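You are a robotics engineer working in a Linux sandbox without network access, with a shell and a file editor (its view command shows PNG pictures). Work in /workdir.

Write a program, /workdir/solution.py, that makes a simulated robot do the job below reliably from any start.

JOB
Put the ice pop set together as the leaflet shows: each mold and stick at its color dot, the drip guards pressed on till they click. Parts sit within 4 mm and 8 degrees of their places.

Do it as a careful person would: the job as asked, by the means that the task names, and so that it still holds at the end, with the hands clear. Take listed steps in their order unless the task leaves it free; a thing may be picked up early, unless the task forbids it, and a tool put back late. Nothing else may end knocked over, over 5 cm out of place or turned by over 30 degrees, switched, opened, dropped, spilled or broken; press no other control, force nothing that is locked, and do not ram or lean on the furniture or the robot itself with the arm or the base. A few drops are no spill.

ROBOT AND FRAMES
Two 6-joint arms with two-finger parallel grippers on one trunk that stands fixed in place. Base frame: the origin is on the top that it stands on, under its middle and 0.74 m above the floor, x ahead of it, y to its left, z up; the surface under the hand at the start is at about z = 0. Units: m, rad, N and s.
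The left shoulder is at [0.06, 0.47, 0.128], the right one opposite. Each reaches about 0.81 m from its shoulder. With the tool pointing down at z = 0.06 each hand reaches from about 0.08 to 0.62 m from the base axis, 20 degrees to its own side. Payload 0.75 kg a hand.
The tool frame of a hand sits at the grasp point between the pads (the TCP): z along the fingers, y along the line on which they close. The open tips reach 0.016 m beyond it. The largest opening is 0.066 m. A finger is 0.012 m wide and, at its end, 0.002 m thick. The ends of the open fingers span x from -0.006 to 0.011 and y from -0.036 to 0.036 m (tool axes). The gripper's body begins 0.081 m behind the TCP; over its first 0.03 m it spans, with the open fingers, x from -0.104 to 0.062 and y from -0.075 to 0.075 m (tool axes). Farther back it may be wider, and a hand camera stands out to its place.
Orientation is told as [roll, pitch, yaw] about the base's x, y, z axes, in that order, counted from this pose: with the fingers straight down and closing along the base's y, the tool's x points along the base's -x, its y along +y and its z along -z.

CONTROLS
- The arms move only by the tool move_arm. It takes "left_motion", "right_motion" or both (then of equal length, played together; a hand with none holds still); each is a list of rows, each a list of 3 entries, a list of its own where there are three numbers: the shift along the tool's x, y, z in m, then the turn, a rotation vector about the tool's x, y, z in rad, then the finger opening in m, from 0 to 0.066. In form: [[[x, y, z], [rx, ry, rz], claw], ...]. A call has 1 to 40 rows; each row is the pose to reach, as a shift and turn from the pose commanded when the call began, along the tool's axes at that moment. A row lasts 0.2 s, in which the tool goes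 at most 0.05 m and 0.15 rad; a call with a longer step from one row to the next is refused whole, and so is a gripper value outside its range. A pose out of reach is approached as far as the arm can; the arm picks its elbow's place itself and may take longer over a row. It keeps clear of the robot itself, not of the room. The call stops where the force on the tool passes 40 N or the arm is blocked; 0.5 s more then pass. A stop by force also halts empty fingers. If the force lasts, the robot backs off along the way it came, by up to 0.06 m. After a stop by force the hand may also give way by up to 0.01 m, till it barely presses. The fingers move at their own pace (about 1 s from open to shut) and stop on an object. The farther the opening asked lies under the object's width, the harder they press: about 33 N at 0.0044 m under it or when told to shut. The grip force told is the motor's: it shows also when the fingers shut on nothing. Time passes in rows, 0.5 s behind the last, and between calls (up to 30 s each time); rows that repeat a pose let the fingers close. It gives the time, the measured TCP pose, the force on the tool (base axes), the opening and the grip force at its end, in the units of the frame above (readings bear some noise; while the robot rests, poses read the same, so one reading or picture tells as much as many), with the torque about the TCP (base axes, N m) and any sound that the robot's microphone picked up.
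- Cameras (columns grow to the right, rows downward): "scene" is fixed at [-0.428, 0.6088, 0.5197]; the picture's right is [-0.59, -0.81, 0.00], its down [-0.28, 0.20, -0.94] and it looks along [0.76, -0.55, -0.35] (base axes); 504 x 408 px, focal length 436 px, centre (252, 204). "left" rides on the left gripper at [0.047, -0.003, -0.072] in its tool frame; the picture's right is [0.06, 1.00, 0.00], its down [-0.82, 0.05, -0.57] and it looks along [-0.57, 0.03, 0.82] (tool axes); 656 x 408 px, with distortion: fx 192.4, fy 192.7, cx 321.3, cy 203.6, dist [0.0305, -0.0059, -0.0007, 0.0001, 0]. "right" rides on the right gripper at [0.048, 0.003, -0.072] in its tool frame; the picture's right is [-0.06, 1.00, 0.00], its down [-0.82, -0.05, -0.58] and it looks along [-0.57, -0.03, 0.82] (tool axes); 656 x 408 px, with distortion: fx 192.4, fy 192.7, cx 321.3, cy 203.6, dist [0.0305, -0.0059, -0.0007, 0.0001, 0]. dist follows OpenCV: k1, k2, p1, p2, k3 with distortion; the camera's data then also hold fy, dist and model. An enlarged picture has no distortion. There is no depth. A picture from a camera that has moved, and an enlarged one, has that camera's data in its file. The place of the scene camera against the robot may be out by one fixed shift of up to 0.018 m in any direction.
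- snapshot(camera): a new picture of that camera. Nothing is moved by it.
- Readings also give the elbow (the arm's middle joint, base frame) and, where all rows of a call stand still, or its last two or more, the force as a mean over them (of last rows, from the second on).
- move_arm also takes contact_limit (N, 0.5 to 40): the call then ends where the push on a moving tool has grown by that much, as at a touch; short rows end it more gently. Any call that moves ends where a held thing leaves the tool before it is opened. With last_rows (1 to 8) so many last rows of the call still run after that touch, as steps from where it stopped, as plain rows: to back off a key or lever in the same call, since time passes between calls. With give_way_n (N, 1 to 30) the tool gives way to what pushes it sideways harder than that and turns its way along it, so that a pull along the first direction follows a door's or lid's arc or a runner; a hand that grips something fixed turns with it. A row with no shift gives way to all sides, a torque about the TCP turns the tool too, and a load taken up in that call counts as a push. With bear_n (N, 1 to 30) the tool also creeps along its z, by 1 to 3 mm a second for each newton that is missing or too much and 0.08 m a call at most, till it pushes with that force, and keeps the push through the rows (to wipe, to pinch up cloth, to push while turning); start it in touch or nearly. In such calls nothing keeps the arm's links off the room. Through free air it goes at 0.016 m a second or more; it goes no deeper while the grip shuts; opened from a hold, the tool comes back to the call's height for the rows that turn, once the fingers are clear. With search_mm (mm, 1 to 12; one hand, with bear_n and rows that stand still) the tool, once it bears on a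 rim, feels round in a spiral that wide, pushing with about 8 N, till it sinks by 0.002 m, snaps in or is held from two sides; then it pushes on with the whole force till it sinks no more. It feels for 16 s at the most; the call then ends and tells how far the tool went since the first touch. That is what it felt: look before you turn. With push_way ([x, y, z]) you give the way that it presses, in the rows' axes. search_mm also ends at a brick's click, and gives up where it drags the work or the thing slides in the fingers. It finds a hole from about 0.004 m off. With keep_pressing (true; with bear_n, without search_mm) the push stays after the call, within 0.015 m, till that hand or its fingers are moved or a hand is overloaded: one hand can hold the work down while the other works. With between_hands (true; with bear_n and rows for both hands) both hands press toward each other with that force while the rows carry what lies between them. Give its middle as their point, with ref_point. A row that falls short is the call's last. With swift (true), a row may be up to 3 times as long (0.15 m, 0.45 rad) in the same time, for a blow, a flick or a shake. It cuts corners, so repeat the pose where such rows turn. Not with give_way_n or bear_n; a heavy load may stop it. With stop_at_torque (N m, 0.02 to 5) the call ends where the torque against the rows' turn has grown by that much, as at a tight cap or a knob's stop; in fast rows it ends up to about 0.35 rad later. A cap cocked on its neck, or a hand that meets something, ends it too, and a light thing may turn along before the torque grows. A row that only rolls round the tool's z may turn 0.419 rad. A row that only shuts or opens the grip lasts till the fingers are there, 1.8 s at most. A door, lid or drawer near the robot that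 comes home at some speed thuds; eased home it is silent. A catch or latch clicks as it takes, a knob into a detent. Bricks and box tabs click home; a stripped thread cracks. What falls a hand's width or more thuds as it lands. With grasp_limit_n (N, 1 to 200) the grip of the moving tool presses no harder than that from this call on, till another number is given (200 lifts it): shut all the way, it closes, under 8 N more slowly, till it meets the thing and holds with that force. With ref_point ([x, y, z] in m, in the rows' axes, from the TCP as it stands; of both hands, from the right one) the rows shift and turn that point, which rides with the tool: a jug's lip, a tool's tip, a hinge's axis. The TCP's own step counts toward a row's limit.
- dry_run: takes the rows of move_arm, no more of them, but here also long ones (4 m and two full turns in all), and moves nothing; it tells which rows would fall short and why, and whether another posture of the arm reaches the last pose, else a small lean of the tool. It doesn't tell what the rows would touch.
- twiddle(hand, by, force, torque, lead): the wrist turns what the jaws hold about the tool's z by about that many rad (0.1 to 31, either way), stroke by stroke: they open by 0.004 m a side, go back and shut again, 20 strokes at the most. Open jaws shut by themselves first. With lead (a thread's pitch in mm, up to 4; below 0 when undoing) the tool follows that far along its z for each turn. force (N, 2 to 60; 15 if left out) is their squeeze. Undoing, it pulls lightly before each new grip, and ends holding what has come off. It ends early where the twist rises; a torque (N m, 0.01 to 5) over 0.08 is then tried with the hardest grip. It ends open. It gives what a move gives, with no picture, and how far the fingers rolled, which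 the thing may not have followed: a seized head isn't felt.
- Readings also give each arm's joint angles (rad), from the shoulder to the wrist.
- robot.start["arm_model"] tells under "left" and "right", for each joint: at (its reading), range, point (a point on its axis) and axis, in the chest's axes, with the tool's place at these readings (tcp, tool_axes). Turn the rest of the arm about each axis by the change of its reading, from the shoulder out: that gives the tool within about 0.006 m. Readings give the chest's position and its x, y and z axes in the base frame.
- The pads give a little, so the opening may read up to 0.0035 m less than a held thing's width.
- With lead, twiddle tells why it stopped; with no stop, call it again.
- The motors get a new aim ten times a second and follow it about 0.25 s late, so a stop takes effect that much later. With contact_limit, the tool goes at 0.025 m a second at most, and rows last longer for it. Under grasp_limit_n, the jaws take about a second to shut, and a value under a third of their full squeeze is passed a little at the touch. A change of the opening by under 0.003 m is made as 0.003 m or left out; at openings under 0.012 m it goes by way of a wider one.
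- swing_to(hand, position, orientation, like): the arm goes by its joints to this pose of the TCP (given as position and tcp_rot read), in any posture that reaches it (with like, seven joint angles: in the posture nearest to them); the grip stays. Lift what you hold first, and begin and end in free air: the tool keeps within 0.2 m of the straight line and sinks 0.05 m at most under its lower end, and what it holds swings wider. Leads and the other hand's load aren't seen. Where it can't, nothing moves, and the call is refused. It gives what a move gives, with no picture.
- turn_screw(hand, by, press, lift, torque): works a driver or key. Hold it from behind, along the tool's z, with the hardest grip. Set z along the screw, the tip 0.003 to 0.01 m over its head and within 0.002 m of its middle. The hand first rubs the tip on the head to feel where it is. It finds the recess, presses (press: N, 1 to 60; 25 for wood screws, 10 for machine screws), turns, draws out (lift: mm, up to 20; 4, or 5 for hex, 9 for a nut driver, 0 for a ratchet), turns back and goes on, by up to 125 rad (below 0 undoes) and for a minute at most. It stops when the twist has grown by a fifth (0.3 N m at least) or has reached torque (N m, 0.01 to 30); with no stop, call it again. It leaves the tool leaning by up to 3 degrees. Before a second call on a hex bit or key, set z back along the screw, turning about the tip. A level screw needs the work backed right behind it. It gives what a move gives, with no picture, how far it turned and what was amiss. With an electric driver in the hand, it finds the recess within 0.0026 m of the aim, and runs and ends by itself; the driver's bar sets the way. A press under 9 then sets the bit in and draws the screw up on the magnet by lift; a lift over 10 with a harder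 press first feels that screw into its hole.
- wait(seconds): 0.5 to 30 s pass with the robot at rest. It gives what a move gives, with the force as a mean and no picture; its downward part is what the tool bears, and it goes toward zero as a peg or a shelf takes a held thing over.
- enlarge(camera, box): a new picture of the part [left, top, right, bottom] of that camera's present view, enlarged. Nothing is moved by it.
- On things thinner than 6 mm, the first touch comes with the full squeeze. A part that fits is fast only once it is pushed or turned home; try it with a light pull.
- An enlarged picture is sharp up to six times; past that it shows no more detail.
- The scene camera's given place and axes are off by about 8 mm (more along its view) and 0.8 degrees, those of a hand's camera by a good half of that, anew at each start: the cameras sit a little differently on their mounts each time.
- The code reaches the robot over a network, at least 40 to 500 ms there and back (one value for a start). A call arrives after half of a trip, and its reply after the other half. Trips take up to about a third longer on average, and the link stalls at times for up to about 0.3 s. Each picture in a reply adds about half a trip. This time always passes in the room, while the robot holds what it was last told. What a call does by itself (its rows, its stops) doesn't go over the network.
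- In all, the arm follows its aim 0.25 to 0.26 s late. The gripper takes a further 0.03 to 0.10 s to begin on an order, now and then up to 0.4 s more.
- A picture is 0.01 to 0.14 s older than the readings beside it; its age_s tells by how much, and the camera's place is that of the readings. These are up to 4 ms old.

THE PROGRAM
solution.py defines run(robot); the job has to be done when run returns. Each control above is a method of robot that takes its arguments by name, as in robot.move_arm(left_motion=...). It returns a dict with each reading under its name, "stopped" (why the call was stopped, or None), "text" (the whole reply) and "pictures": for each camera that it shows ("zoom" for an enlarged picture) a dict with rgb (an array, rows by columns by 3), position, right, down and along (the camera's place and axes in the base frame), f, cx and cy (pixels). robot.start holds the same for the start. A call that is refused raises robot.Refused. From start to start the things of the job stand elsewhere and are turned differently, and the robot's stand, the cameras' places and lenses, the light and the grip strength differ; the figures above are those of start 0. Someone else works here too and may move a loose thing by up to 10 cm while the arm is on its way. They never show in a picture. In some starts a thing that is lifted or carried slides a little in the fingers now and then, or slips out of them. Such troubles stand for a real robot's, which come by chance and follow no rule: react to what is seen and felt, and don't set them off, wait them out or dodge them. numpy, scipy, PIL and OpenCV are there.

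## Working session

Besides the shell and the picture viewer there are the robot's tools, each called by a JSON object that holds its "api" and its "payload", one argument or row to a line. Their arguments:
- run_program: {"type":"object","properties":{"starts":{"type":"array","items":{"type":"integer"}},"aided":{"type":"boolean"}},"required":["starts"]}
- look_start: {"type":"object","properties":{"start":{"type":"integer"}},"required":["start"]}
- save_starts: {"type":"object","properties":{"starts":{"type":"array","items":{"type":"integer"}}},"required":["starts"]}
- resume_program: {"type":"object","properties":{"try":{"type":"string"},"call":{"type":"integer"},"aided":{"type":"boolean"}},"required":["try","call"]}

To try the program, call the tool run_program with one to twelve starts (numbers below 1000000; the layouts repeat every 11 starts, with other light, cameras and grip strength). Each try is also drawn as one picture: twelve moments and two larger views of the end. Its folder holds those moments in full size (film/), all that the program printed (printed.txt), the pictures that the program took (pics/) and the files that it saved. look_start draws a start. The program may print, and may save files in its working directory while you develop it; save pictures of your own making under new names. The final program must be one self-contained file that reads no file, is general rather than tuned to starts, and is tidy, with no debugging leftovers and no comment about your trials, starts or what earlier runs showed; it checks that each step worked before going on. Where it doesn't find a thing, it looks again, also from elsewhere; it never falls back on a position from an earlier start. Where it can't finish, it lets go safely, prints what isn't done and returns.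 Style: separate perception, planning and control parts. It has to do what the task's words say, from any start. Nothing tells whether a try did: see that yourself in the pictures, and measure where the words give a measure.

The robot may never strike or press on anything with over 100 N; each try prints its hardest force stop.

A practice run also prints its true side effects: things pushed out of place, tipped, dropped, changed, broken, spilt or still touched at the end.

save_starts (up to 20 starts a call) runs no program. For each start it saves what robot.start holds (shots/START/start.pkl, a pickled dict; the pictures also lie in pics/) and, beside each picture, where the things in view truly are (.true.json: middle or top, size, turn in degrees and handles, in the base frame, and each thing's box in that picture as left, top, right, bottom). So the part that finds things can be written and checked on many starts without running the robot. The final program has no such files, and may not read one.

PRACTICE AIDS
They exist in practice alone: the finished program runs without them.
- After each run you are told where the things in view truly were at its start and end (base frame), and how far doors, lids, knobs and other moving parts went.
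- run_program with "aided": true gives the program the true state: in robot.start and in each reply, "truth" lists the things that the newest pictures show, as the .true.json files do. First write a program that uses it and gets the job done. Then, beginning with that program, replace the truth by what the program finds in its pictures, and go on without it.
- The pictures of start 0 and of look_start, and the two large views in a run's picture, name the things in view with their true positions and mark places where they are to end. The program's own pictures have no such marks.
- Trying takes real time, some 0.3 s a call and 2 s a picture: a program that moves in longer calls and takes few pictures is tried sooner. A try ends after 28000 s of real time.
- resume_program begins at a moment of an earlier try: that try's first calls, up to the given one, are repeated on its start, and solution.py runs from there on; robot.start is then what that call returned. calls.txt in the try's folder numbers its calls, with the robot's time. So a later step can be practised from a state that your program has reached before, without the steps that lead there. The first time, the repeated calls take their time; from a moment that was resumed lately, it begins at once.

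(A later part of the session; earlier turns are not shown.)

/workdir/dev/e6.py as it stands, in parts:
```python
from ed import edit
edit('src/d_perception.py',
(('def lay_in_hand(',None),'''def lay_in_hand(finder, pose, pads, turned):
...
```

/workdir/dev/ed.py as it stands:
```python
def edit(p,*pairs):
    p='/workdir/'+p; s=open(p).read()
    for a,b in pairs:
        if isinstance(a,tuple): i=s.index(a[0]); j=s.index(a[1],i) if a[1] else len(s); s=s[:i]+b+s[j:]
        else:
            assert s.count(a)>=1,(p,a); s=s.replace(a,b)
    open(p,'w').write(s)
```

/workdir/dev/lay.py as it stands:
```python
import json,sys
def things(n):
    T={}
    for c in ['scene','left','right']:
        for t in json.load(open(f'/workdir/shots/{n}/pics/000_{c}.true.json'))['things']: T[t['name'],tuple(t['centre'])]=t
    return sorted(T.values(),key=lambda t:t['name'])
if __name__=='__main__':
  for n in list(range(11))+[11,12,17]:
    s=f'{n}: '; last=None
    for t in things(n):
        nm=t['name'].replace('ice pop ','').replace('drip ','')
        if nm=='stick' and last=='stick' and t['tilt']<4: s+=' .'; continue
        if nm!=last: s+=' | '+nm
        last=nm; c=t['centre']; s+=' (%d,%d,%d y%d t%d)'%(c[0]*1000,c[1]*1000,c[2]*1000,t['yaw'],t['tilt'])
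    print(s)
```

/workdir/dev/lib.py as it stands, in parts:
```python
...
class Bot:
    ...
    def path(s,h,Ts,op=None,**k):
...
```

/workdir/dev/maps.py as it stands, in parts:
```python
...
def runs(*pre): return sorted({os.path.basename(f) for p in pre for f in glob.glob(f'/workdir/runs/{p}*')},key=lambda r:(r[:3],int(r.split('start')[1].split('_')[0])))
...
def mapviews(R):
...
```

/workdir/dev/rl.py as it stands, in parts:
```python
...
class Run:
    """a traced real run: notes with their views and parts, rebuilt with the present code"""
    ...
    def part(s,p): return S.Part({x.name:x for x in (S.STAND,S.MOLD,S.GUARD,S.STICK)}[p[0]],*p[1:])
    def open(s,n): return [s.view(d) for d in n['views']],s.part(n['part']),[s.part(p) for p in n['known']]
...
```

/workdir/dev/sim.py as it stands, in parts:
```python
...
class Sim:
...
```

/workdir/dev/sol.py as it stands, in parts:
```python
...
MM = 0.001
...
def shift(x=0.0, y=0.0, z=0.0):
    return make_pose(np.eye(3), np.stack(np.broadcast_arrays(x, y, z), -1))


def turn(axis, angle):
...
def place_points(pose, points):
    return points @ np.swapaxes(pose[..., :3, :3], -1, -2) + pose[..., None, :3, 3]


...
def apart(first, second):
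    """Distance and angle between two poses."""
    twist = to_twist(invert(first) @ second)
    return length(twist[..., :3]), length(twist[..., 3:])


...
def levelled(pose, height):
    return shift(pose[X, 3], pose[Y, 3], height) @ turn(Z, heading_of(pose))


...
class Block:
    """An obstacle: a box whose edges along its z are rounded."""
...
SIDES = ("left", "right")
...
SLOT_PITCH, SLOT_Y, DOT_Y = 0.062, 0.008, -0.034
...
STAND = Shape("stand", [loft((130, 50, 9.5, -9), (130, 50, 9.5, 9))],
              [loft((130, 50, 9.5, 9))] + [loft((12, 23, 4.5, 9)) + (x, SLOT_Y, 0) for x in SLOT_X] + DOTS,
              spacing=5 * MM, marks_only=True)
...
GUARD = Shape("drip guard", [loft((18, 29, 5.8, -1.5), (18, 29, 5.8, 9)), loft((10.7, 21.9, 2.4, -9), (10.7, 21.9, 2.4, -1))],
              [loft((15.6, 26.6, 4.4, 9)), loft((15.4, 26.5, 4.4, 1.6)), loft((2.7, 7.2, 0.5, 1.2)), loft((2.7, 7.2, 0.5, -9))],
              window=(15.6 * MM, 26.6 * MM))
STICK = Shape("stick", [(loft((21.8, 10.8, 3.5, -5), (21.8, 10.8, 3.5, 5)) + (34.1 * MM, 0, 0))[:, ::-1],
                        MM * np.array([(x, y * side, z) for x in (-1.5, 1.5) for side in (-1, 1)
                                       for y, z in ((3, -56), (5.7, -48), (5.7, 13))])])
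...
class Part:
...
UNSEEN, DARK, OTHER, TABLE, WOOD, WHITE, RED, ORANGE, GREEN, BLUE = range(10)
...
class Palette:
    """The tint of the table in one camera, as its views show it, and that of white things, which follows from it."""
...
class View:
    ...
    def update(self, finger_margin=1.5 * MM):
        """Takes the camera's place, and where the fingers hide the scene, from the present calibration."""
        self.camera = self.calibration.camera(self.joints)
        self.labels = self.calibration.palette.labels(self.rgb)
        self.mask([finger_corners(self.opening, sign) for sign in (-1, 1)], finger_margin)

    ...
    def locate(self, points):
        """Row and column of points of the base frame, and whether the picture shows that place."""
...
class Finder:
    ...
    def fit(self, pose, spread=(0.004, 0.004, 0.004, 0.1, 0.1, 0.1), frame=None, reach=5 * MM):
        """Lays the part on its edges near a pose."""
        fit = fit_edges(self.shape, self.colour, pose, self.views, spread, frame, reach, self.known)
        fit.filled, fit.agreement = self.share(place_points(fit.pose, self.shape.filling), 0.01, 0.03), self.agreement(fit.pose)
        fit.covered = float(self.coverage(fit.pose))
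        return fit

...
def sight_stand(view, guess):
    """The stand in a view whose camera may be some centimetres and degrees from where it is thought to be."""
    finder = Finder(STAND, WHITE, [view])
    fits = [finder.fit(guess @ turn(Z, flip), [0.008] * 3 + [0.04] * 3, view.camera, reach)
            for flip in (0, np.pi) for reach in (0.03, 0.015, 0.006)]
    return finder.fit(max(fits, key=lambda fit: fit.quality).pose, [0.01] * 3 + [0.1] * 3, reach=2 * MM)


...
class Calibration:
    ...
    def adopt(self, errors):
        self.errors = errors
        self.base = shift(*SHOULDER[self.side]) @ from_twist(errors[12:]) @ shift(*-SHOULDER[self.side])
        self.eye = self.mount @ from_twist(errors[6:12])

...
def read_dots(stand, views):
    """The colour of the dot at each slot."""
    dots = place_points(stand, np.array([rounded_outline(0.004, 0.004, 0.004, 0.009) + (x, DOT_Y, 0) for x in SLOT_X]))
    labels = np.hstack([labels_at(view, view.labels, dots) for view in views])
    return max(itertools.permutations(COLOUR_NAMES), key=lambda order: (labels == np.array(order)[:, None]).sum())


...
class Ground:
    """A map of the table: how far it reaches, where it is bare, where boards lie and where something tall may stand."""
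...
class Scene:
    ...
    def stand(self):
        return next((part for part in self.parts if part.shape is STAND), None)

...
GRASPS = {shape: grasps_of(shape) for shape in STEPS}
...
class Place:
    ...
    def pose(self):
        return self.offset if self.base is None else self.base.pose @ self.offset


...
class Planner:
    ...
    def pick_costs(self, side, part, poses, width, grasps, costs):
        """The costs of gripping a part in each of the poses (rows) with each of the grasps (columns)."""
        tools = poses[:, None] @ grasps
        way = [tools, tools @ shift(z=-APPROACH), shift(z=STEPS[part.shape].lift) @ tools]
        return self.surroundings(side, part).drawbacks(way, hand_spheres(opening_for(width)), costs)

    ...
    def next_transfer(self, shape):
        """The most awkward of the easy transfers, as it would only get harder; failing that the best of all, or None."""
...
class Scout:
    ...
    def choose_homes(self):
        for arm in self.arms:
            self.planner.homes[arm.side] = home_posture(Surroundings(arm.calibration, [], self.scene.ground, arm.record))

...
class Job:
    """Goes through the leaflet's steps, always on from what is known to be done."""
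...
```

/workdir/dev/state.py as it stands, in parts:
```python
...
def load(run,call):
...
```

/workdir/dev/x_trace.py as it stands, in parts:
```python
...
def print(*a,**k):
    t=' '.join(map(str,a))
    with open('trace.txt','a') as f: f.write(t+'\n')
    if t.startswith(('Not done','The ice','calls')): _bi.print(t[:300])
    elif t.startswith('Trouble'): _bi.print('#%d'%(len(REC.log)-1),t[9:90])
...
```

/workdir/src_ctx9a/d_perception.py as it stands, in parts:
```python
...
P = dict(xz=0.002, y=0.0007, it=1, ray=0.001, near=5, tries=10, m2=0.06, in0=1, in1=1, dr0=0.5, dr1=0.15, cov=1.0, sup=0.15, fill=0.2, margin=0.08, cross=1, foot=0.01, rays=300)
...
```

```bash
cd /workdir; cat src/e_calibration.py src/b_robot.py; cat src/a_geometry.py | sed -n 1,126p
```

```text
class Calibration:
    """Where an arm truly is for its readings: offsets of its joints, of its camera's mount and of its base."""
    SPREAD = np.array([0.02, 0.02, 0.02, 0.05, 0.03, 0.03] + [0.005] * 3 + [0.008] * 3 + [0.003] * 3 + [0.006] * 3)

    def __init__(self, side, mount, palette, errors=np.zeros(18)):
        self.side, self.mount, self.palette = side, mount, palette
        self.adopt(errors)

    def adopt(self, errors):
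        self.errors = errors
        self.base = shift(*SHOULDER[self.side]) @ from_twist(errors[12:]) @ shift(*-SHOULDER[self.side])
        self.eye = self.mount @ from_twist(errors[6:12])

    def links(self, joints):
        return [self.base @ pose for pose in link_poses(self.side, joints + self.errors[:6])]

    def tool(self, joints):
        return self.base @ tool_pose(self.side, joints + self.errors[:6])

    def camera(self, joints):
        return self.tool(joints) @ self.eye

    def joints(self, tool):
        return solve_joints(self.side, invert(self.base) @ tool) - self.errors[:6]

    def sensitivity(self, joints, stand):
        """How the stand seems to shift and turn (in its own frame) for each error, then for a move on the table."""
        seen = invert(self.camera(joints)) @ stand
        changed = [Calibration(self.side, self.mount, None, self.errors + step).camera(joints) for step in 1e-5 * np.eye(18)]
        slopes = np.moveaxis(to_twist(invert(seen) @ invert(np.array(changed)) @ stand), 0, -1) / 1e-5
        return np.concatenate([slopes, np.broadcast_to(np.eye(6)[:, [0, 1, 5]], slopes.shape[:-1] + (3,))], -1)


class Sighting:
    """The stand as one view shows it: its pose in the camera's frame, and how firmly (in its own frame)."""
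    NOISE = np.array([0.4 * MM, 0.4 * MM, 0.5 * MM, 0.003, 0.002, 0.002])

    def __init__(self, view, fit):
        rotation = np.kron(np.eye(2), fit.pose[:3, :3])
        doubt = np.linalg.inv(rotation.T @ fit.information @ rotation + np.eye(6)) + np.diag(self.NOISE ** 2)
        self.view, self.seen = view, invert(view.camera) @ fit.pose
        self.firmness, self.misfit = np.linalg.cholesky(np.linalg.inv(doubt)).T, 0.0


def calibrate(calibrations, sightings):
    """Finds the errors with which all sightings show the stand in one place on the table; returns that place."""
    spread = np.concatenate([Calibration.SPREAD] * len(calibrations) + [np.full(3, 100)])
    stand = levelled(sightings[-1].view.camera @ sightings[-1].seen, STAND.half[Z])
    for tolerance in (np.inf, 30, 10, 5, 4, 4):
        errors = np.concatenate([calibration.errors for calibration in calibrations] + [np.zeros(3)])
        information, pull = np.diag(spread ** -2.0), -errors / spread ** 2
        for sighting in sightings:
            calibration, joints = sighting.view.calibration, sighting.view.joints
            miss = sighting.firmness @ to_twist(invert(stand) @ calibration.camera(joints) @ sighting.seen)
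            slope = np.zeros((6, len(spread)))
            columns = np.r_[18 * calibrations.index(calibration) + np.arange(18), -3:0]
            slope[:, columns] = sighting.firmness @ calibration.sensitivity(joints, stand)
            sighting.misfit = length(miss)
            trust = 1 / (1 + (sighting.misfit / tolerance) ** 2)
            information, pull = information + trust * slope.T @ slope, pull + trust * slope.T @ miss
        *steps, (x, y, yaw) = np.split(np.linalg.solve(information, pull), 18 * np.arange(1, len(calibrations) + 1))
        for calibration, step in zip(calibrations, steps):
            calibration.adopt(calibration.errors + step)
        stand = stand @ shift(x, y) @ turn(Z, yaw)
    return stand


def read_dots(stand, views):
    """The colour of the dot at each slot."""
    dots = place_points(stand, np.array([rounded_outline(0.004, 0.004, 0.004, 0.009) + (x, DOT_Y, 0) for x in SLOT_X]))
    labels = np.hstack([labels_at(view, view.labels, dots) for view in views])
    return max(itertools.permutations(COLOUR_NAMES), key=lambda order: (labels == np.array(order)[:, None]).sum())
# ---------------------------------------------------------------------------------------------------------------------
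# Models: the robot
# ---------------------------------------------------------------------------------------------------------------------

SIDES = ("left", "right")
SHOULDER = {"left": np.array([0.06, 0.47, 0.128]), "right": np.array([0.06, -0.47, 0.128])}
JOINT_SIGNS = {"left": np.array([-1, 1, 1, -1, 1, -1]), "right": np.ones(6)}
JOINT_AXES = (Z, Y, Y, X, Y, X)
JOINT_LOW = np.array([-2.9, -1.72, 0.45, -1.9, 0.3, -2.97])
JOINT_HIGH = np.array([2.9, 1.17, 2.9, 1.9, 2.14, 2.97])
UPPER_ARM, FOREARM, HAND = (0.06, 0.0, 0.3), 0.3, 0.2
POINTING_DOWN = turn(Y, np.pi)
WIDEST = 0.066

# Cross sections of a finger from its tip back: z, least and greatest x, inner and outer face beyond the jaw's line.
FINGER_SECTIONS = MM * np.array([(16, -3, 10, 0, 2), (0, -9, 15, 1.5, 10), (-20, -17, 21, 4, 21),
                                 (-45, -27, 29, 7, 30), (-75, -19, 20, 8, 30)])
# The rest of the hand as boxes (x from, to, y from, to, z from, to): rail, camera, motor, bracket, wrist.
HAND_BOXES = MM * np.array([(-22, 22, -77, 77, -99, -76), (25, 62, -16, 16, -95, -70), (-40, 28, -30, 30, -135, -95),
                            (-118, -40, -26, 26, -138, -95), (-32, 32, -38, 38, -222, -135)])
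FIXED_BLOCKS = [Block.rod((0, 0, 0), (0, 0, 0.046), 0.049), Block.rod((0, 0, 0), (0, 0, 0.1), 0.041),
                Block.rod((0, 0, 0.09), (-0.26, 0, 0.8), 0.024)]
for _x, _y, _z in SHOULDER.values():
    FIXED_BLOCKS += [Block.rod((_x, _y, 0), (_x, _y, height), radius) for height, radius in ((0.012, 0.108), (0.08, 0.074), (0.17, 0.062))]
    FIXED_BLOCKS += [Block(shift(_x - 0.14, _y, 0.03), (0.07, 0.06, 0.03))]
# The robot itself keeps its hands, as if they were wide open, this far from its feet and shoulders.
KEEP_OUT = FIXED_BLOCKS[:3] + [Block.rod((x, y, -0.1), (x, y, height), radius) for x, y, _ in SHOULDER.values()
                               for height, radius in ((0.09, 0.112), (0.22, 0.093))]


def link_poses(side, joints):
    """The poses of the six joints and, last, of the tool."""
    joints = np.asarray(joints, float) - [0, 0, np.pi / 2, 0, 0, 0]
    steps = [shift(*SHOULDER[side]), np.eye(4), shift(*UPPER_ARM), shift(FOREARM), np.eye(4), np.eye(4)]
    poses = [np.eye(4)]
    for index, (step, axis) in enumerate(zip(steps, JOINT_AXES)):
        poses.append(poses[-1] @ step @ turn(axis, joints[..., index]))
    return poses[1:] + [poses[-1] @ shift(HAND) @ turn(Y, np.pi / 2)]


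def tool_pose(side, joints):
    return link_poses(side, joints)[-1]


def solve_joints(side, pose):
    """The elbow-up joint angles for a tool pose; not a number where it is out of reach."""
    wrist = pose[..., :3, 3] - HAND * pose[..., :3, Z] - SHOULDER[side]
    upper, reach = length(UPPER_ARM), length(wrist)
    with np.errstate(invalid="ignore"):
        at_shoulder = np.arccos((upper ** 2 + reach ** 2 - FOREARM ** 2) / (2 * upper * reach))
        at_elbow = np.arccos((upper ** 2 + FOREARM ** 2 - reach ** 2) / (2 * upper * FOREARM))
    waist = np.arctan2(wrist[..., Y], wrist[..., X])
    upper_rise = np.arctan2(wrist[..., Z], length(wrist[..., :2])) + at_shoulder
    forearm_dip = np.pi - at_elbow - upper_rise
    shoulder = np.arctan2(UPPER_ARM[Z], UPPER_ARM[X]) - upper_rise
    rest = invert(turn(Z, waist) @ turn(Y, forearm_dip)) @ pose @ turn(Y, -np.pi / 2)
    return np.stack([waist, shoulder, forearm_dip + np.pi / 2 - shoulder, np.arctan2(rest[..., 1, 0], -rest[..., 2, 0]),
                     np.arccos(np.clip(rest[..., 0, 0], -1, 1)), np.arctan2(rest[..., 0, 1], rest[..., 0, 2])], -1)


def joint_room(joints):
    """How far the joints are from a limit, or from putting the wrist over the waist; below zero where out of reach."""
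    shoulder, elbow = joints[..., 1], joints[..., 2]
    ahead = UPPER_ARM[X] * np.cos(shoulder) + UPPER_ARM[Z] * np.sin(shoulder) + FOREARM * np.sin(shoulder + elbow)
    return np.nan_to_num(np.minimum(np.minimum(joints - JOINT_LOW, JOINT_HIGH - joints).min(-1), 5 * ahead - 0.3), nan=-1.0)


def jacobian(side, joints, point=None):
    """Shift of a point on the tool and turn of the tool (rows) for a turn of each joint (columns)."""
    *poses, tool = link_poses(side, joints)
    point = tool[..., :3, 3] if point is None else point
    return np.stack([np.concatenate([np.cross(pose[..., :3, axis], point - pose[..., :3, 3]), pose[..., :3, axis]], -1)
                     for pose, axis in zip(poses, JOINT_AXES)], -1)


def gravity_load(side, joints):
    """Roughly the torque of the arm's weight on each joint."""
    poses = link_poses(side, joints)
    masses = [(1, 0.8, (0.04, 0, 0.2)), (2, 0.73, (0.19, 0, 0)), (4, 0.11, (0.046, 0, 0)), (5, 0.5, (0.11, 0, 0.01))]
    load = np.zeros(np.shape(joints))
    for link, mass, centre in masses:
        point = place_points(poses[link], np.array([centre]))[..., 0, :]
        load[..., :link + 1] -= 9.81 * mass * jacobian(side, joints, point)[..., Z, :link + 1]
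    return load


def finger_corners(opening, sign, sections=FINGER_SECTIONS):
    return np.array([(x, sign * (opening / 2 + y), z) for z, *rest in sections for x in rest[:2] for y in rest[2:]])


def box_surface(box, spacing):
    axes = [np.linspace(low, high, int(np.ceil((high - low) / spacing)) + 1) for low, high in np.reshape(box, (3, 2))]
    points = np.stack(combinations(*axes), -1)
    return points[np.isclose(points[..., None], np.reshape(box, (3, 2))).any((1, 2))]


def hand_spheres(opening):
    """Spheres (x, y, z, radius) that cover the hand with the margin that it needs."""
    spheres = []
    for z in MM * np.array([16, 12, 7, 0, -8, -17, -27, -38, -50, -62, -74]):
        low, high, inner, outer = [np.interp(-z, -FINGER_SECTIONS[:, 0], column) for column in FINGER_SECTIONS.T[1:]]
        spheres += [(x, sign * (opening / 2 + y), z, 1.2 * MM + 0.04 * (0.016 - z)) for sign in (-1, 1)
                    for x in np.linspace(low, high, 3 if z > -0.01 else 4) for y in (inner, outer)]
    spheres += [(*point, 7 * MM) for point in BODY_POINTS]
    return np.array(spheres)


BODY_POINTS = np.vstack([box_surface(box, spacing) for box, spacing in zip(HAND_BOXES, (0.023, 0.02, 0.04, 0.027, 0.045))])
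"""Puts the ice pop set together: molds into the stand, drip guards pressed on, sticks through the guards.

The file runs from the general to the particular: geometry, models, perception, planning, control, and the job.
Poses are 4 x 4 matrices in the base frame; most functions take stacks of them as well.
"""
import itertools
from copy import copy
from dataclasses import dataclass, field, replace

import cv2
import numpy as np
from scipy import ndimage
from scipy.spatial import ConvexHull
from scipy.spatial.transform import Rotation

# ---------------------------------------------------------------------------------------------------------------------
# Geometry
# ---------------------------------------------------------------------------------------------------------------------

X, Y, Z = 0, 1, 2
MM = 0.001
DEG = np.pi / 180


def make_pose(rotation, position):
    rotation, position = np.asarray(rotation, float), np.asarray(position, float)
    pose = np.zeros(np.broadcast_shapes(rotation.shape[:-2], position.shape[:-1]) + (4, 4))
    pose[..., :3, :3], pose[..., :3, 3], pose[..., 3, 3] = rotation, position, 1
    return pose


def shift(x=0.0, y=0.0, z=0.0):
    return make_pose(np.eye(3), np.stack(np.broadcast_arrays(x, y, z), -1))


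def turn(axis, angle):
    i, j = (axis + 1) % 3, (axis + 2) % 3
    pose = np.zeros(np.shape(angle) + (4, 4))
    pose[..., axis, axis] = pose[..., 3, 3] = 1
    pose[..., i, i] = pose[..., j, j] = np.cos(angle)
    pose[..., j, i], pose[..., i, j] = np.sin(angle), -np.sin(angle)
    return pose


def invert(pose):
    back = np.swapaxes(pose[..., :3, :3], -1, -2)
    return make_pose(back, -(back @ pose[..., :3, 3:])[..., 0])


def place_points(pose, points):
    return points @ np.swapaxes(pose[..., :3, :3], -1, -2) + pose[..., None, :3, 3]


def from_twist(twist):
    """The pose of a shift (first three numbers) and a rotation vector (last three)."""
    twist = np.asarray(twist, float)
    rotation = Rotation.from_rotvec(twist[..., 3:].reshape(-1, 3)).as_matrix()
    return make_pose(rotation.reshape(twist.shape[:-1] + (3, 3)), twist[..., :3])


def to_twist(pose):
    vector = Rotation.from_matrix(pose[..., :3, :3].reshape(-1, 3, 3)).as_rotvec()
    return np.concatenate([pose[..., :3, 3], vector.reshape(pose.shape[:-2] + (3,))], -1)


def blend(start, end, shares):
    """Poses on the straight way from one pose to another."""
    twist = to_twist(invert(start) @ end)
    return start[..., None, :, :] @ from_twist(np.asarray(shares)[:, None] * twist[..., None, :])


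def length(vectors):
    return np.linalg.norm(vectors, axis=-1)


def unit(vectors):
    return vectors / (length(vectors)[..., None] + 1e-12)


def apart(first, second):
    """Distance and angle between two poses."""
    twist = to_twist(invert(first) @ second)
    return length(twist[..., :3]), length(twist[..., 3:])


def heading_of(pose):
    return np.arctan2(pose[..., Y, X], pose[..., X, X])


def levelled(pose, height):
    return shift(pose[X, 3], pose[Y, 3], height) @ turn(Z, heading_of(pose))


def combinations(*axes):
    """Flat arrays that run through every combination of the given values."""
    return [values.ravel() for values in np.meshgrid(*axes, indexing="ij")]


def rounded_outline(half_x, half_y, radius, z, facets=4):
    """Corners of a rounded rectangle, counterclockwise."""
    corners = []
    for quarter, (sx, sy) in enumerate([(1, 1), (-1, 1), (-1, -1), (1, -1)]):
        for angle in (quarter + np.linspace(0, 1, facets + 1)) * np.pi / 2:
            corners.append([sx * (half_x - radius) + radius * np.cos(angle),
                            sy * (half_y - radius) + radius * np.sin(angle), z])
    return np.array(corners)


@dataclass
class Block:
    """An obstacle: a box whose edges along its z are rounded."""
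    pose: np.ndarray
    half: tuple
    radius: float = 0.0

    def distance(self, points):
        beyond = np.abs((points - self.pose[:3, 3]) @ self.pose[:3, :3]) - self.half
        x, y, z = beyond[:, X] + self.radius, beyond[:, Y] + self.radius, beyond[:, Z]
        side = np.hypot(np.maximum(x, 0), np.maximum(y, 0)) + np.minimum(np.maximum(x, y), 0) - self.radius
        return np.hypot(np.maximum(side, 0), np.maximum(z, 0)) + np.minimum(np.maximum(side, z), 0)

    @staticmethod
    def rod(start, end, radius):
        start, end = np.asarray(start, float), np.asarray(end, float)
        rotation = Rotation.align_vectors([end - start], [[0, 0, 1]])[0].as_matrix()
        return Block(make_pose(rotation, (start + end) / 2), (radius, radius, length(end - start) / 2), radius)
```

```bash
cd /workdir/dev; export OMP_NUM_THREADS=1 OPENBLAS_NUM_THREADS=1; cp sol.py sol_prev.py; python - <<'EOF'
from ed import edit
edit('src/d_perception.py',('''    return finder.fit(max(fits, key=lambda fit: fit.quality).pose, [0.01] * 3 + [0.1] * 3, reach=2 * MM)
''','''    best = max(fits, key=lambda fit: fit.quality).pose
    # The slots repeat, so that fit may be off by one or two of them.
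    fits = [finder.fit(best @ shift(slots * SLOT_PITCH), [0.01] * 3 + [0.1] * 3, reach=(2 + abs(slots)) * MM) for slots in range(-2, 3)]
    return max(fits, key=lambda fit: fit.quality * fit.support)
'''))
EOF
cd ..; python build.py; cd dev; cat > t84.py <<'EOF'
"""sight_stand from rough guesses on real calibration views"""
from maps import *
import sol_prev as O
rng=np.random.default_rng(1)
for run in runs(*sys.argv[1:]):
    R=rl.Run(run); cal,V=mapviews(R); st=[n for n in R.notes if n['kind']=='refit' and n['part'][0]=='stand']
    if not st: continue
    T=st[0]['pose']; near=[v for v in V if not v.wide and v.locate(place_points(T,STAND.corners))[2].mean()>.5][:14:2]; out=[]
    for v in near:
        G=T@shift(rng.choice([-1,1])*rng.uniform(.02,.05),rng.normal(0,.01),rng.normal(0,.005))@turn(Z,rng.normal(0,.03)); res=[]
        for M in (O,sys.modules['sol']):
            f=M.sight_stand(v,G); d=apart(f.pose,T); res.append('ok' if d[0]<.004 and d[1]<.05 else 'BAD%.2f/%.0f'%(f.quality,1000*d[0]) if f.quality>.65 else '-')
        out.append('%s>%s'%tuple(res))
    print(run[4:],' '.join(out),flush=True)
EOF
(python t84.py 022 > out/t84a.txt &  python t84.py 023 > out/t84b.txt; wait); cat out/t84a.txt out/t84b.txt
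```

```text
2288 lines
start0 BAD0.74/62>ok ok>ok BAD0.72/62>ok ->- ->- ->-
start1 ok>ok ->- ->- ->- BAD0.81/62>ok ->- ->-
start2 ok>ok ok>ok BAD0.78/61>ok ->- ->- ->-
start3 ->- ->- ok>ok ->- ->-
start4 ok>ok ->ok ->- ok>ok ->-
start5 ->ok ->ok ->- ok>ok ->- ->-
start6 BAD0.67/63>ok ->- ->- ok>ok ok>ok ->-
start7 ok>ok ->- ->ok ->- ->ok ->- ->-
start8 ->- ->- ->ok BAD0.89/62>ok BAD0.66/61>ok
start9 ok>ok ->- ->- ok>ok ->- ->-
start10 ok>ok ->- ->- ->- ->- ->ok
start11 BAD0.75/63>ok ->ok ok>ok ->ok ->ok ->ok ->-
start12 ->- ->- ->- ->- BAD0.84/42>BAD0.84/42 ->BAD0.73/3
start13 ->- ->- ->BAD0.70/2 ok>ok BAD0.68/62>ok ->BAD0.87/4 BAD0.73/1>BAD0.73/1
start14 ok>ok ok>ok ->- ok>ok ->- ->-
start15 ok>ok BAD0.68/3>BAD0.68/3 ->ok ->ok ->-
start16 ->- ->- ->- ok>ok ->ok ok>ok
start18 ok>ok ->- ok>ok ok>ok ok>ok ok>ok
```

```bash
cd /workdir/dev; grep -E "identify drip|plan|rested|grips" out/a0.txt | cut -c1-150 | tail -32; echo; grep -E "identify .* mold|plan|rested|grips" out/a6.txt | cut -c1-150 | tail -22; python lay.py | sed -n 1,20p | cut -c1-250
```

```text
 288 identify drip guard at 244 -320 17: 245 -319 18 tilt 0 q0.95 f1.00 a0.87 c0.99 n402 views 2 (3.5s)
 298 identify drip guard at 259 -239 24: 262 -239 18 tilt 1 q0.93 f1.00 a0.87 c0.99 n400 views 2 (3.5s)
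 304 identify drip guard at 283 -395 24: 285 -393 17 tilt 0 q0.93 f1.00 a0.87 c0.99 n368 views 2 (3.7s)
 315 identify drip guard at 198 -480 16: 201 -481 13 tilt 36 q0.88 f1.00 a0.77 c0.98 n309 views 2 (3.7s)
 315 plan orange mold slot 1 left w50 grasp-tilt 15 cost 2.6  
   [sim  332] left grips orange mold [0.216 0.189 0.053] w 48 off -0.5 lean 15
 367 plan green mold slot 2 left w28 grasp-tilt 0 cost 0.1  
   [sim  380] left grips green mold [0.275 0.279 0.053] w 26 off -0.3 lean 0
 415 plan red mold slot 0 left w28 grasp-tilt 0 cost 1.2 via 330 20 44 (1.8s)
   [sim  430] left grips red mold [0.352 0.158 0.053] w 25 off 0.0 lean 0
   [sim  463] rested red mold [0.33  0.02  0.044] low -0.0 tilt 0
 469 plan red mold slot 0 right w28 grasp-tilt 0 cost 0.4  
   [sim  488] right grips red mold [0.33  0.02  0.044] w 26 off -0.3 lean 0
 529 plan blue mold slot 3 left w50 grasp-tilt 65 cost 3.6 via 340 55 44 
   [sim  552] left grips blue mold [0.472 0.3   0.012] w 49 off -0.0 lean 22
   [sim  579] rested blue mold [0.34  0.056 0.044] low -0.2 tilt 0
 585 plan blue mold slot 3 left w28 grasp-tilt 0 cost 0.1  
   [sim  600] left grips blue mold [0.34  0.056 0.044] w 25 off 0.0 lean 0
 633 plan drip guard slot 2 right w36 grasp-tilt 0 cost 0.5  (6.5s)
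   [sim  653] right grips drip guard [ 0.245 -0.319  0.017] w 35 off 0.0 lean 0
 704 plan drip guard slot 1 right w36 grasp-tilt 0 cost 0.6  (4.1s)
   [sim  718] right grips drip guard [ 0.285 -0.392  0.017] w 36 off 0.4 lean 0
 771 plan drip guard slot 0 right w58 grasp-tilt 0 cost 2.5  (1.8s)
   [sim  784] right grips drip guard [ 0.262 -0.239  0.017] w 57 off 0.5 lean 0

 226 identify red mold at -124 119 52: -137 126 53 tilt 0 q0.98 f1.00 a0.83 c0.99 n293 views 2 (2.5s)
 226 identify orange mold at 29 53 12: 49 47 23 tilt 88 q0.96 f1.00 a0.78 c1.00 n199 views 2 (2.1s)
 239 identify green mold at -121 318 12: -119 320 12 tilt 88 q0.97 f1.00 a0.82 c0.98 n278 views 2 (2.3s)
 245 identify blue mold at 128 137 12: 125 136 11 tilt 88 q0.92 f0.98 a0.80 c0.98 n207 views 2 (2.1s)
 290 plan red mold slot 0 left w28 grasp-tilt 0 cost 0.0  
   [sim  308] left grips red mold [-0.137  0.127  0.053] w 26 off -0.3 lean 0
 344 plan blue mold slot 3 left w50 grasp-tilt 65 cost 5.7  (2.3s)
   [sim  360] left grips blue mold [0.126 0.137 0.012] w 47 off 0.0 lean 22
 397 plan green mold slot 2 left w50 grasp-tilt 65 cost 3.6 via 180 60 44 (3.2s)
   [sim  413] left grips green mold [-0.118  0.321  0.012] w 49 off -0.0 lean 22
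   [sim  442] rested green mold [0.181 0.06  0.044] low -0.0 tilt 1
 448 plan green mold slot 2 right w28 grasp-tilt 0 cost 0.1  
   [sim  468] right grips green mold [0.181 0.06  0.044] w 25 off 0.0 lean 0
0:  | guard (262,-239,17 y-179 t0) (245,-319,17 y-90 t0) (285,-392,17 y-124 t0) (201,-481,13 y-109 t35) | mold (472,300,12 y-170 t88) (216,189,53 y94 t0) (352,158,53 y-90 t0) (275,279,53 y-139 t0) | stand (239,-45,9 y107 t0) | stick (350,-318,64 y-90
1:  | guard (252,-253,17 y-91 t0) (251,-315,17 y-91 t0) (250,-377,17 y-91 t0) (215,-460,17 y-64 t0) | mold (367,343,12 y-92 t88) (128,93,12 y-162 t88) (304,122,53 y87 t0) (123,218,12 y12 t88) | stand (220,-49,9 y155 t0) | stick (356,-315,64 y-91 t1) 
2:  | guard (305,-218,15 y-174 t18) (262,-313,17 y-92 t0) (217,-388,17 y167 t0) (230,-470,15 y-121 t22) | mold (402,286,53 y-115 t0) (257,151,53 y-86 t0) (361,69,12 y-91 t88) (301,271,53 y-178 t0) | stand (212,-47,9 y18 t0) | stick (367,-316,64 y-92 
3:  | guard (244,-200,17 y-82 t0) (253,-261,17 y-82 t0) (262,-322,17 y-82 t0) (211,-407,12 y-166 t31) | mold (352,292,53 y-90 t0) (203,200,53 y169 t0) (401,183,53 y142 t0) (285,332,53 y71 t0) | stand (226,-1,9 y-164 t0) | stick (357,-245,64 y-82 t1) 
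4:  | guard (245,-257,17 y-90 t0) (245,-319,17 y-90 t0) (234,-375,17 y102 t0) (245,-443,17 y-90 t0) | mold (272,276,53 y-153 t0) (238,81,26 y106 t68) (344,153,53 y-82 t0) (192,205,53 y-90 t0) | stand (269,-61,9 y106 t0) | stick (350,-318,64 y-90 t1) 
5:  | guard (255,-251,17 y-90 t0) (255,-313,17 y-90 t0) (255,-375,17 y-90 t0) (195,-466,13 y-3 t31) | mold (380,284,53 y110 t0) (197,130,53 y179 t0) (321,42,12 y-86 t88) (234,208,53 y-104 t0) | stand (215,-132,9 y178 t0) | stick (360,-311,64 y-90 t1)
6:  | guard (206,-225,17 y-169 t0) (279,-259,17 y-49 t0) (319,-306,17 y-49 t0) (360,-353,17 y-49 t0) | mold (-118,321,12 y-56 t88) (50,48,23 y46 t88) (126,137,12 y-24 t88) (-137,127,53 y-44 t0) | stand (98,-107,9 y-119 t0) | stick (358,-190,64 y-49 t
7:  | guard (261,-240,17 y-94 t0) (223,-310,17 y-89 t0) (194,-377,14 y-35 t19) (283,-448,17 y-86 t0) | mold (268,360,12 y-58 t88) (246,204,53 y65 t0) (356,124,53 y99 t0) (207,270,53 y-45 t0) | stand (214,-45,9 y88 t0) | stick (362,-307,64 y-94 t1) . 
8:  | guard (288,-217,12 y95 t27) (244,-322,17 y-86 t0) (248,-383,17 y-86 t0) (222,-450,17 y74 t0) | mold (401,336,12 y71 t88) (204,142,53 y62 t0) (346,37,23 y-14 t88) (268,290,53 y-97 t0) | stand (225,-63,9 y-2 t0) | stick (348,-313,64 y-86 t1) . . 
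9:  | guard (194,-250,14 y91 t16) (250,-314,17 y-93 t0) (223,-380,17 y-86 t0) (240,-463,17 y-11 t0) | mold (477,217,23 y-84 t88) (250,117,53 y-89 t0) (358,46,12 y86 t88) (301,362,23 y-3 t88) | stand (216,-113,9 y162 t0) | stick (355,-319,64 y-93 t1) 
10:  | guard (206,-253,17 y-90 t0) (244,-329,17 y-90 t0) (244,-391,17 y-90 t0) (200,-463,17 y109 t0) | mold (314,271,53 y-85 t0) (127,190,12 y-10 t88) (325,43,23 y-138 t78) (183,345,12 y101 t88) | stand (215,-88,9 y-143 t0) | stick (349,-328,64 y-90 
11:  | guard (262,-239,17 y-179 t0) (245,-319,17 y-90 t0) (285,-392,17 y-124 t0) (201,-481,13 y-109 t35) | mold (472,300,12 y-170 t88) (216,189,53 y94 t0) (352,158,53 y-90 t0) (275,279,53 y-139 t0) | stand (239,-45,9 y107 t0) | stick (350,-318,64 y-9
12:  | guard (252,-253,17 y-91 t0) (251,-315,17 y-91 t0) (250,-377,17 y-91 t0) (215,-460,17 y-64 t0) | mold (367,343,12 y-92 t88) (128,93,12 y-162 t88) (304,122,53 y87 t0) (123,218,12 y12 t88) | stand (220,-49,9 y155 t0) | stick (356,-315,64 y-91 t1)
17:  | guard (206,-225,17 y-169 t0) (279,-259,17 y-49 t0) (319,-306,17 y-49 t0) (360,-353,17 y-49 t0) | mold (-118,321,12 y-56 t88) (50,48,23 y46 t88) (126,137,12 y-24 t88) (-137,127,53 y-44 t0) | stand (98,-107,9 y-119 t0) | stick (358,-190,64 y-49 
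```

```bash
cd /workdir/dev; export OMP_NUM_THREADS=1 OPENBLAS_NUM_THREADS=1; cat > t85.py <<'EOF'
"""the present planner on every pick of recorded real runs"""
from maps import *
import types,time
def rebuild(R):
    cal,V=mapviews(R); job=Job(types.SimpleNamespace(start=R.L[0][2])); sc=job.scene
    for a in job.arms:
        if a.side in cal: a.calibration.adopt(cal[a.side].errors)
    for c in cal.values(): c.palette=Palette([v for v in V if v.calibration is c])
    for v in V: v.update()
    n=[n for n in R.notes if n['kind']=='refit' and n['part'][0]!='stand'][0]; st=[n for n in R.notes if n['kind']=='refit' and n['part'][0]=='stand'][0]
    sc.first_seen=[R.part(p) for p in [n['part']]+n['known'] if p[0]!='stand']+[Part(STAND,WHITE,st['pose'])]; sc.ground=Ground(V,sc.first_seen); job.scout.choose_homes()
    sc.dots=read_dots(st['pose'],[v for v in V if not v.wide][:14]); return job
def picks(R):
    L=R.L; shut=[i for i,(n,k,r) in enumerate(L) if n=='move_arm' and all(len(k[m])==1 and k[m][0][2]==0 for m in k)]; stand=[n for n in R.notes if n['kind']=='refit' and n['part'][0]=='stand']
    for n in R.notes:
        if n['kind']=='refit' and n['part'][0]!='stand' and n['part'][3] is None and n['call']+4 in shut:
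            st=([s for s in stand if s['call']<=n['call']] or stand[:1])[-1]; p=R.part(n['part']); p.pose=n['pose']
            yield n,p,[R.part(x) for x in n['known'] if x[0]!='stand']+[Part(STAND,WHITE,levelled(st['pose'],.009))]
if __name__=='__main__':
  for run in runs(*sys.argv[1:]):
    R=rl.Run(run)
    if not any(n['kind']=='hand' for n in R.notes): continue
    job=rebuild(R); sc=job.scene; P=job.planner; out=[]
    for n,p,k in picks(R):
        sc.parts=k+[p]; c=min(P.pick_costs(side,p,p.pose[None],*g).min() for side in SIDES for g in GRASPS[p.shape])
        out.append('%s%.1f'%(p.shape.name[0],c)+(' (#%d %s)'%(n['call'],(p.pose[:3,3]*1000).round()) if c>3 else ''))
    print(run[4:],' '.join(out),flush=True)
EOF
(python t85.py 022 023_start1 > out/t85a.txt 2>&1 &  python t85.py 023_start6 023_start7 023_start8 023_start9 > out/t85b.txt 2>&1; python t75.py; wait); cat out/t85a.txt out/t85b.txt; cat t75.py
```

```text
121 1 right 0.0450589656829834
   left 15 tilt 51 cam z 0.8 [110.  36.  31.] room 0.10 gap -8.9 free 16.5 read-true [-0. -3.  2.]
   left 16 tilt 51 cam z -0.8 [107.  39.  36.] room 0.11 gap -15.4 free 16.5 read-true [-0. -2.  2.]
   left 23 tilt 44 cam z 0.7 [110.  36.  32.] room 0.23 gap 7.7 free 16.5 read-true [ 0. -3.  2.]
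   left 24 tilt 44 cam z -0.7 [106.  40.  37.] room 0.24 gap 3.9 free 16.5 read-true [ 0. -3.  2.]
   right 7 tilt 59 cam z 0.9 [110.  36.  30.] room 0.46 gap -30.4 free 16.5 read-true [8. 4. 6.]
   right 8 tilt 59 cam z -0.9 [107.  38.  36.] room 0.46 gap -7.0 free 16.5 read-true [8. 4. 6.]
   right 15 tilt 51 cam z 0.8 [110.  36.  31.] room 0.55 gap -8.9 free 16.5 read-true [7. 4. 6.]
   right 16 tilt 51 cam z -0.8 [107.  39.  36.] room 0.55 gap 6.6 free 16.5 read-true [7. 4. 6.]
   right 23 tilt 44 cam z 0.7 [110.  36.  32.] room 0.50 gap 7.7 free 16.5 read-true [6. 4. 6.]
   right 24 tilt 44 cam z -0.7 [106.  40.  37.] room 0.50 gap 9.2 free 16.5 read-true [6. 4. 6.]
121 0 right 0.0449674129486084
   left 15 tilt 51 cam z 0.8 [110.  36.  31.] room 0.10 gap -8.9 free 16.5 read-true [-0. -3.  2.]
   left 16 tilt 51 cam z -0.8 [107.  39.  36.] room 0.11 gap -15.4 free 16.5 read-true [-0. -2.  2.]
   left 23 tilt 44 cam z 0.7 [110.  36.  32.] room 0.23 gap 7.7 free 16.5 read-true [ 0. -3.  2.]
   left 24 tilt 44 cam z -0.7 [106.  40.  37.] room 0.24 gap 3.9 free 16.5 read-true [ 0. -3.  2.]
   right 7 tilt 59 cam z 0.9 [110.  36.  30.] room 0.46 gap -30.4 free 16.5 read-true [8. 4. 6.]
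   right 8 tilt 59 cam z -0.9 [107.  38.  36.] room 0.46 gap -7.0 free 16.5 read-true [8. 4. 6.]
   right 15 tilt 51 cam z 0.8 [110.  36.  31.] room 0.55 gap -8.9 free 16.5 read-true [7. 4. 6.]
   right 16 tilt 51 cam z -0.8 [107.  39.  36.] room 0.55 gap 6.6 free 16.5 read-true [7. 4. 6.]
   right 23 tilt 44 cam z 0.7 [110.  36.  32.] room 0.50 gap 7.7 free 16.5 read-true [6. 4. 6.]
   right 24 tilt 44 cam z -0.7 [106.  40.  37.] room 0.50 gap 9.2 free 16.5 read-true [6. 4. 6.]
247 0 None 0.04443860054016113
   left 15 tilt 51 cam z 0.8 [110.  36.  31.] room 0.10 gap -14.3 free 16.5 read-true [-0. -3.  2.]
   left 16 tilt 51 cam z -0.8 [107.  39.  36.] room 0.11 gap -17.8 free 16.5 read-true [-0. -2.  2.]
   left 23 tilt 44 cam z 0.7 [110.  36.  32.] room 0.23 gap -12.6 free 16.5 read-true [ 0. -3.  2.]
   left 24 tilt 44 cam z -0.7 [106.  40.  37.] room 0.24 gap -16.9 free 16.5 read-true [ 0. -3.  2.]
   right 7 tilt 59 cam z 0.9 [110.  36.  30.] room 0.46 gap -30.4 free 16.5 read-true [8. 4. 6.]
   right 8 tilt 59 cam z -0.9 [107.  38.  36.] room 0.46 gap -15.8 free 16.5 read-true [8. 4. 6.]
   right 15 tilt 51 cam z 0.8 [110.  36.  31.] room 0.55 gap -14.3 free 16.5 read-true [7. 4. 6.]
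   right 16 tilt 51 cam z -0.8 [107.  39.  36.] room 0.55 gap -17.8 free 16.5 read-true [7. 4. 6.]
   right 23 tilt 44 cam z 0.7 [110.  36.  32.] room 0.50 gap -12.6 free 16.5 read-true [6. 4. 6.]
   right 24 tilt 44 cam z -0.7 [106.  40.  37.] room 0.50 gap -16.9 free 16.5 read-true [6. 4. 6.]
start0 m0.0 m0.0 m0.0 m1.5 m0.0 d0.3 d0.9 d2.1 d1.9 d0.3 s0.2 s0.2 s0.3 s0.1
start1 m1.5 m0.0 m0.0 m1.5 m0.0 m2.1 m1.5 d0.6 d0.3 d0.3 d0.9 s0.2 s0.2 s0.1 s0.1
start2 m1.9 m0.0 m0.0 m0.0 d0.3 d0.6 d0.5 d0.8 s0.2 s0.3 s0.2 s0.2
start3 m0.0 m0.0 m0.0 m0.0 d0.3 d0.3 d0.3 d1.6 s0.3 s0.1 s0.2 s0.1
start4 m0.0 m1.0 m0.0 m0.0 d0.3 d0.6 d0.6 d0.3 s0.2 s0.2 s0.1 s0.2
start5 m1.5 m0.0 m0.0 m0.0 d0.3 d0.3 d0.3 d3.1 (#323 [ 193. -465.   12.]) d0.4 s0.5 s0.4 s0.3 s0.2
start10 m1.5 m1.5 m0.0 m2.5 m0.0 d0.5 d0.3 d0.3 d2.3 s0.3 s0.4 s0.3 s0.4
start11 m0.0 m0.0 m0.0 m1.5 m0.0 d0.3 d0.3 d1.3 d1.9 s0.2 s0.3 s0.3 s0.3
start12 m1.5 m0.0 m1.5 m0.0 m2.1 m1.5 m0.0 d0.6 d0.3 d0.3 d1.0 s0.5 s0.1 s0.1 s0.1
start13 m0.0 m0.0 m0.0 m0.0 m1.8 m1.5 m0.0 d0.5 d0.3 d0.6 d0.8 s0.2 s0.2 s0.2 s0.3
start14 m0.0 m0.0 m0.0 m0.0 d0.3 d0.4 d1.4 d0.2 d0.7 s0.5 s0.3 s0.1 s0.4
start15 m0.0 m1.0 m0.0 m0.0 m0.0 m0.0
start16 m1.4 m0.0 m0.0 m0.0 d0.3 d0.3 d0.3 d3.3 (#303 [ 193. -466.   13.]) d0.3 s0.4 s0.3 s0.3 s0.2
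start18 m0.0 m0.0 m0.0
start6 m1.5 m0.0 m0.0 m1.5 m1.5
start7 m0.0 m0.0 m0.0
start8 m0.8 m0.0 m0.0 m0.0 m0.0 m0.0 m1.5 m0.0 d0.3 d0.6 d0.5 d1.6 d0.3 s0.3 s0.3 s0.3 s0.2
start9 m1.4 m0.8 m0.2 m0.1 m0.0 m0.0 m0.8 m0.8
import state,rl,numpy as np,sys,time,sol as S
from sol import *
for call,strip in((121,1),(121,0),(247,0)):
    j=state.load('023_start6',call); j.arms.carried=None
    if strip: j.scene.parts=[p for p in j.scene.parts if p.slot is None]
    p=[p for p in j.scene.parts if p.shape is MOLD and p.colour==ORANGE][0]; poses,draws=hooks(); T=p.pose@poses
    t0=time.time(); r=j.planner.draw_out(p); print(call,strip,r and r[0],time.time()-t0)
    for side in SIDES:
        ar=j.planner.surroundings(side,p); q=ar.calibration.joints(T); drawn=place_points(T@draws@draws@invert(T)@p.pose,MOLD.filling); fr=ar.block_gaps(drawn,0.,ar.blocks)
        for i in np.flatnonzero((joint_room(q)>.0)&(T[:,2,2]<-.3)&(fr>-.01)): print('  ',side,i,'tilt %.0f'%np.degrees(np.arccos(-T[i,2,2])),'cam z %.1f'%T[i,2,0],(T[i,:3,3]*1000).round(),'room %.2f'%joint_room(q[i]),'gap %.1f free %.1f'%(1000*ar.clearance(q[i],OPEN_HAND),1000*fr[i]),'read-true',((tool_pose(side,q[i])-T[i])[:3,3]*1000).round())
```

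```bash
cd /workdir/dev; export OMP_NUM_THREADS=1 OPENBLAS_NUM_THREADS=1; cat > t86.py <<'EOF'
from t85 import *
import sim
R=rl.Run('022_start0'); job=rebuild(R); sc=job.scene; P=job.planner
n,p,k=[x for x in picks(R) if x[1].shape is GUARD and x[1].pose[1,3]<-.45][0]
s=sim.Sim(0); g=[x for x in s.parts if x.shape is GUARD and x.pose[1,3]<-.45][0]
print(p.pose.round(3)); print(g.pose.round(3))
sc.parts=k+[p]
for pose in (p.pose.copy(),g.pose):
  p.pose=pose
  for side in SIDES[1:]:
    for w,G,c in GRASPS[GUARD]:
        pick=P.pick_costs(side,p,p.pose[None],w,G,c)[0]; print(side,w,np.isfinite(pick).sum(),np.sort(pick)[:5].round(1))
  t=time.time(); r=P.next_transfer(GUARD); print(r and (r.side,r.width,r.cost,r.rest),time.time()-t)
EOF
python t86.py
```

```text
[[-0.271  0.946 -0.176  0.199]
 [-0.771 -0.323 -0.548 -0.485]
 [-0.576 -0.013  0.818  0.013]
 [ 0.     0.     0.     1.   ]]
[[-0.267  0.946 -0.187  0.201]
 [-0.775 -0.326 -0.542 -0.481]
 [-0.574  0.     0.819  0.013]
 [ 0.     0.     0.     1.   ]]
right 0.036000000000000004 4 [2.1 2.5 2.5 2.9 inf]
right 0.058 0 [inf inf inf inf inf]
('right', np.float64(0.036000000000000004), np.float64(2.9720451755698303), None) 2.0606181621551514
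right 0.036000000000000004 3 [2.1 2.6 2.6 inf inf]
right 0.058 0 [inf inf inf inf inf]
('right', np.float64(0.036000000000000004), np.float64(3.03700847723542), None) 4.481709003448486
```

```bash
cd /workdir/dev; export OMP_NUM_THREADS=1 OPENBLAS_NUM_THREADS=1; cat > t87.py <<'EOF'
"""awkward picks of real runs under the calibrations of all runs"""
from t85 import *
import os
if not os.path.exists('out/awk.pkl'):
    cals=[]; cases=[]
    for run in runs('022','023'):
        R=rl.Run(run)
        if not any(n['kind']=='hand' for n in R.notes): continue
        job=rebuild(R); sc=job.scene; P=job.planner; cals.append({a.side:a.calibration.errors for a in job.arms})
        for n,p,k in picks(R):
            sc.parts=k+[p]; c=np.concatenate([P.pick_costs(side,p,p.pose[None],*g)[0] for side in SIDES for g in GRASPS[p.shape]])
            if np.isfinite(c).sum()<25 and p.shape is not STICK:
                pk=lambda x:(x.shape.name,x.colour,x.pose,x.slot); g=dict(vars(sc.ground)); g['boards']=[(b.pose,b.half,b.radius) for b in g['boards']]
                cases.append((run,n['call'],pk(p),list(map(pk,k)),list(map(pk,sc.first_seen)),g,dict(P.homes),sc.dots))
    pickle.dump((cals,cases),open('out/awk.pkl','wb'))
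cals,cases=pickle.load(open('out/awk.pkl','rb'))
R=rl.Run('022_start0'); job=Job(types.SimpleNamespace(start=R.L[0][2])); sc=job.scene; P=job.planner
def setup(case):
    run,call,p,k,first,g,homes,sc.dots=case; p=R.part(p); sc.parts=list(map(R.part,k))+[p]; sc.first_seen=list(map(R.part,first)); sc.ground=Ground.__new__(Ground); vars(sc.ground).update(g); sc.ground.boards=[Block(*b) for b in g['boards']]; P.homes.update(homes); return p
if __name__=='__main__':
  for case in cases:
    p=setup(case); out=[]
    for cal in cals:
        for a in job.arms: a.calibration.adopt(cal[a.side])
        out.append(sum(np.isfinite(P.pick_costs(side,p,p.pose[None],*g)).sum() for side in SIDES for g in GRASPS[p.shape]))
    print(case[0][4:],case[1],p.shape.name,(p.pose[:3,3]*1000).round(),'tilt %.0f'%np.degrees(np.arccos(p.pose[2,2])),' '.join(map(str,out)),flush=True)
EOF
timeout 560 python t87.py
```

```text
start0 390 drip guard [ 199. -485.   13.] tilt 35 4 4 4 4 2 4 4 4 5 3 4 4 4 4 4 2 4 5
start1 221 mold [125.  94.  13.] tilt 88 24 24 24 24 24 24 24 24 24 24 24 24 24 24 24 24 24 24
start2 99 mold [364.  69.  13.] tilt 88 14 14 14 14 14 14 14 14 14 14 14 14 14 14 14 14 14 14
start5 323 drip guard [ 193. -465.   12.] tilt 30 5 2 2 4 2 3 7 2 2 3 7 5 2 2 4 2 3 2
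start6 210 mold [-122.  320.   12.] tilt 89 16 16 16 16 16 16 16 16 16 16 16 16 16 16 16 16 16 16
start6 231 mold [ 76. 215.  12.] tilt 89 24 24 24 24 24 24 24 24 24 24 24 24 24 24 24 24 24 24
start9 361 mold [484. 213.  27.] tilt 93 17 17 17 17 17 17 17 17 17 17 17 17 17 17 17 17 17 17
start10 227 mold [190. 341.  11.] tilt 88 2 3 2 2 2 2 2 4 2 2 2 2 2 2 2 2 2 4
start10 376 drip guard [ 199. -465.   18.] tilt 1 4 0 0 0 0 0 0 0 0 0 2 4 0 0 0 0 0 0
start11 420 drip guard [ 199. -485.   14.] tilt 34 8 8 8 8 6 8 8 8 8 7 8 8 8 8 8 6 8 9
start12 181 mold [126.  94.  13.] tilt 88 21 21 21 21 21 21 21 21 21 21 21 21 21 21 21 21 21 21
start13 253 mold [364.  70.  14.] tilt 89 7 7 7 7 7 7 7 7 7 7 7 7 7 7 7 7 7 7
start16 303 drip guard [ 193. -466.   13.] tilt 31 3 2 2 2 2 2 6 2 2 2 5 3 2 2 2 2 2 2
```

```bash
cd /workdir/dev; export OMP_NUM_THREADS=1 OPENBLAS_NUM_THREADS=1; cat t51.py | cut -c1-300; timeout 500 python t51.py 2>&1 | tail -40 | cut -c1-260; grep -l "dry_run" *.py ../runs/*/solution.py 2>/dev/null | head
```

```text
import rl,sys,numpy as np,re
from sol import *
np.set_printoptions(precision=3,suppress=True,linewidth=200)
for run in sys.argv[1:]:
    L=rl.load(run); seen=[]
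    for i,(n,k,r) in enumerate(L):
        if isinstance(r,dict) and 'short by' in r.get('text',''):
            side='left' if 'left_motion' in k else 'right'
            q=np.array(r[side+'_joint angles'])[[0,1,3,4,5,6]]*JOINT_SIGNS[side]
            if any(np.abs(q-s).max()<.05 for s in seen): continue
            seen.append(q); T=tool_pose(side,q); out=[]
            for nm,pts in [('fingers',OPEN_FINGERS)]+[(nm,box_surface(b,.005)) for nm,b in zip('rail camera motor bracket wrist'.split(),HAND_BOXES)]:
                P=place_points(T,pts); rr=length(P[:,:2]-SHOULDER[side][:2]); j=np.argmin(rr); out.append('%s r%.0f z%.0f'%(nm,1000*rr[j],1000*P[j,2]))
            print(run,i,q,'|',' '.join(out),re.search(r'\(row \d+: ([^)]*)\)',r['text'])[1][:60])
x_dry.py
../runs/003_start0/solution.py
../runs/019_start0/solution.py
../runs/020_start0/solution.py
```

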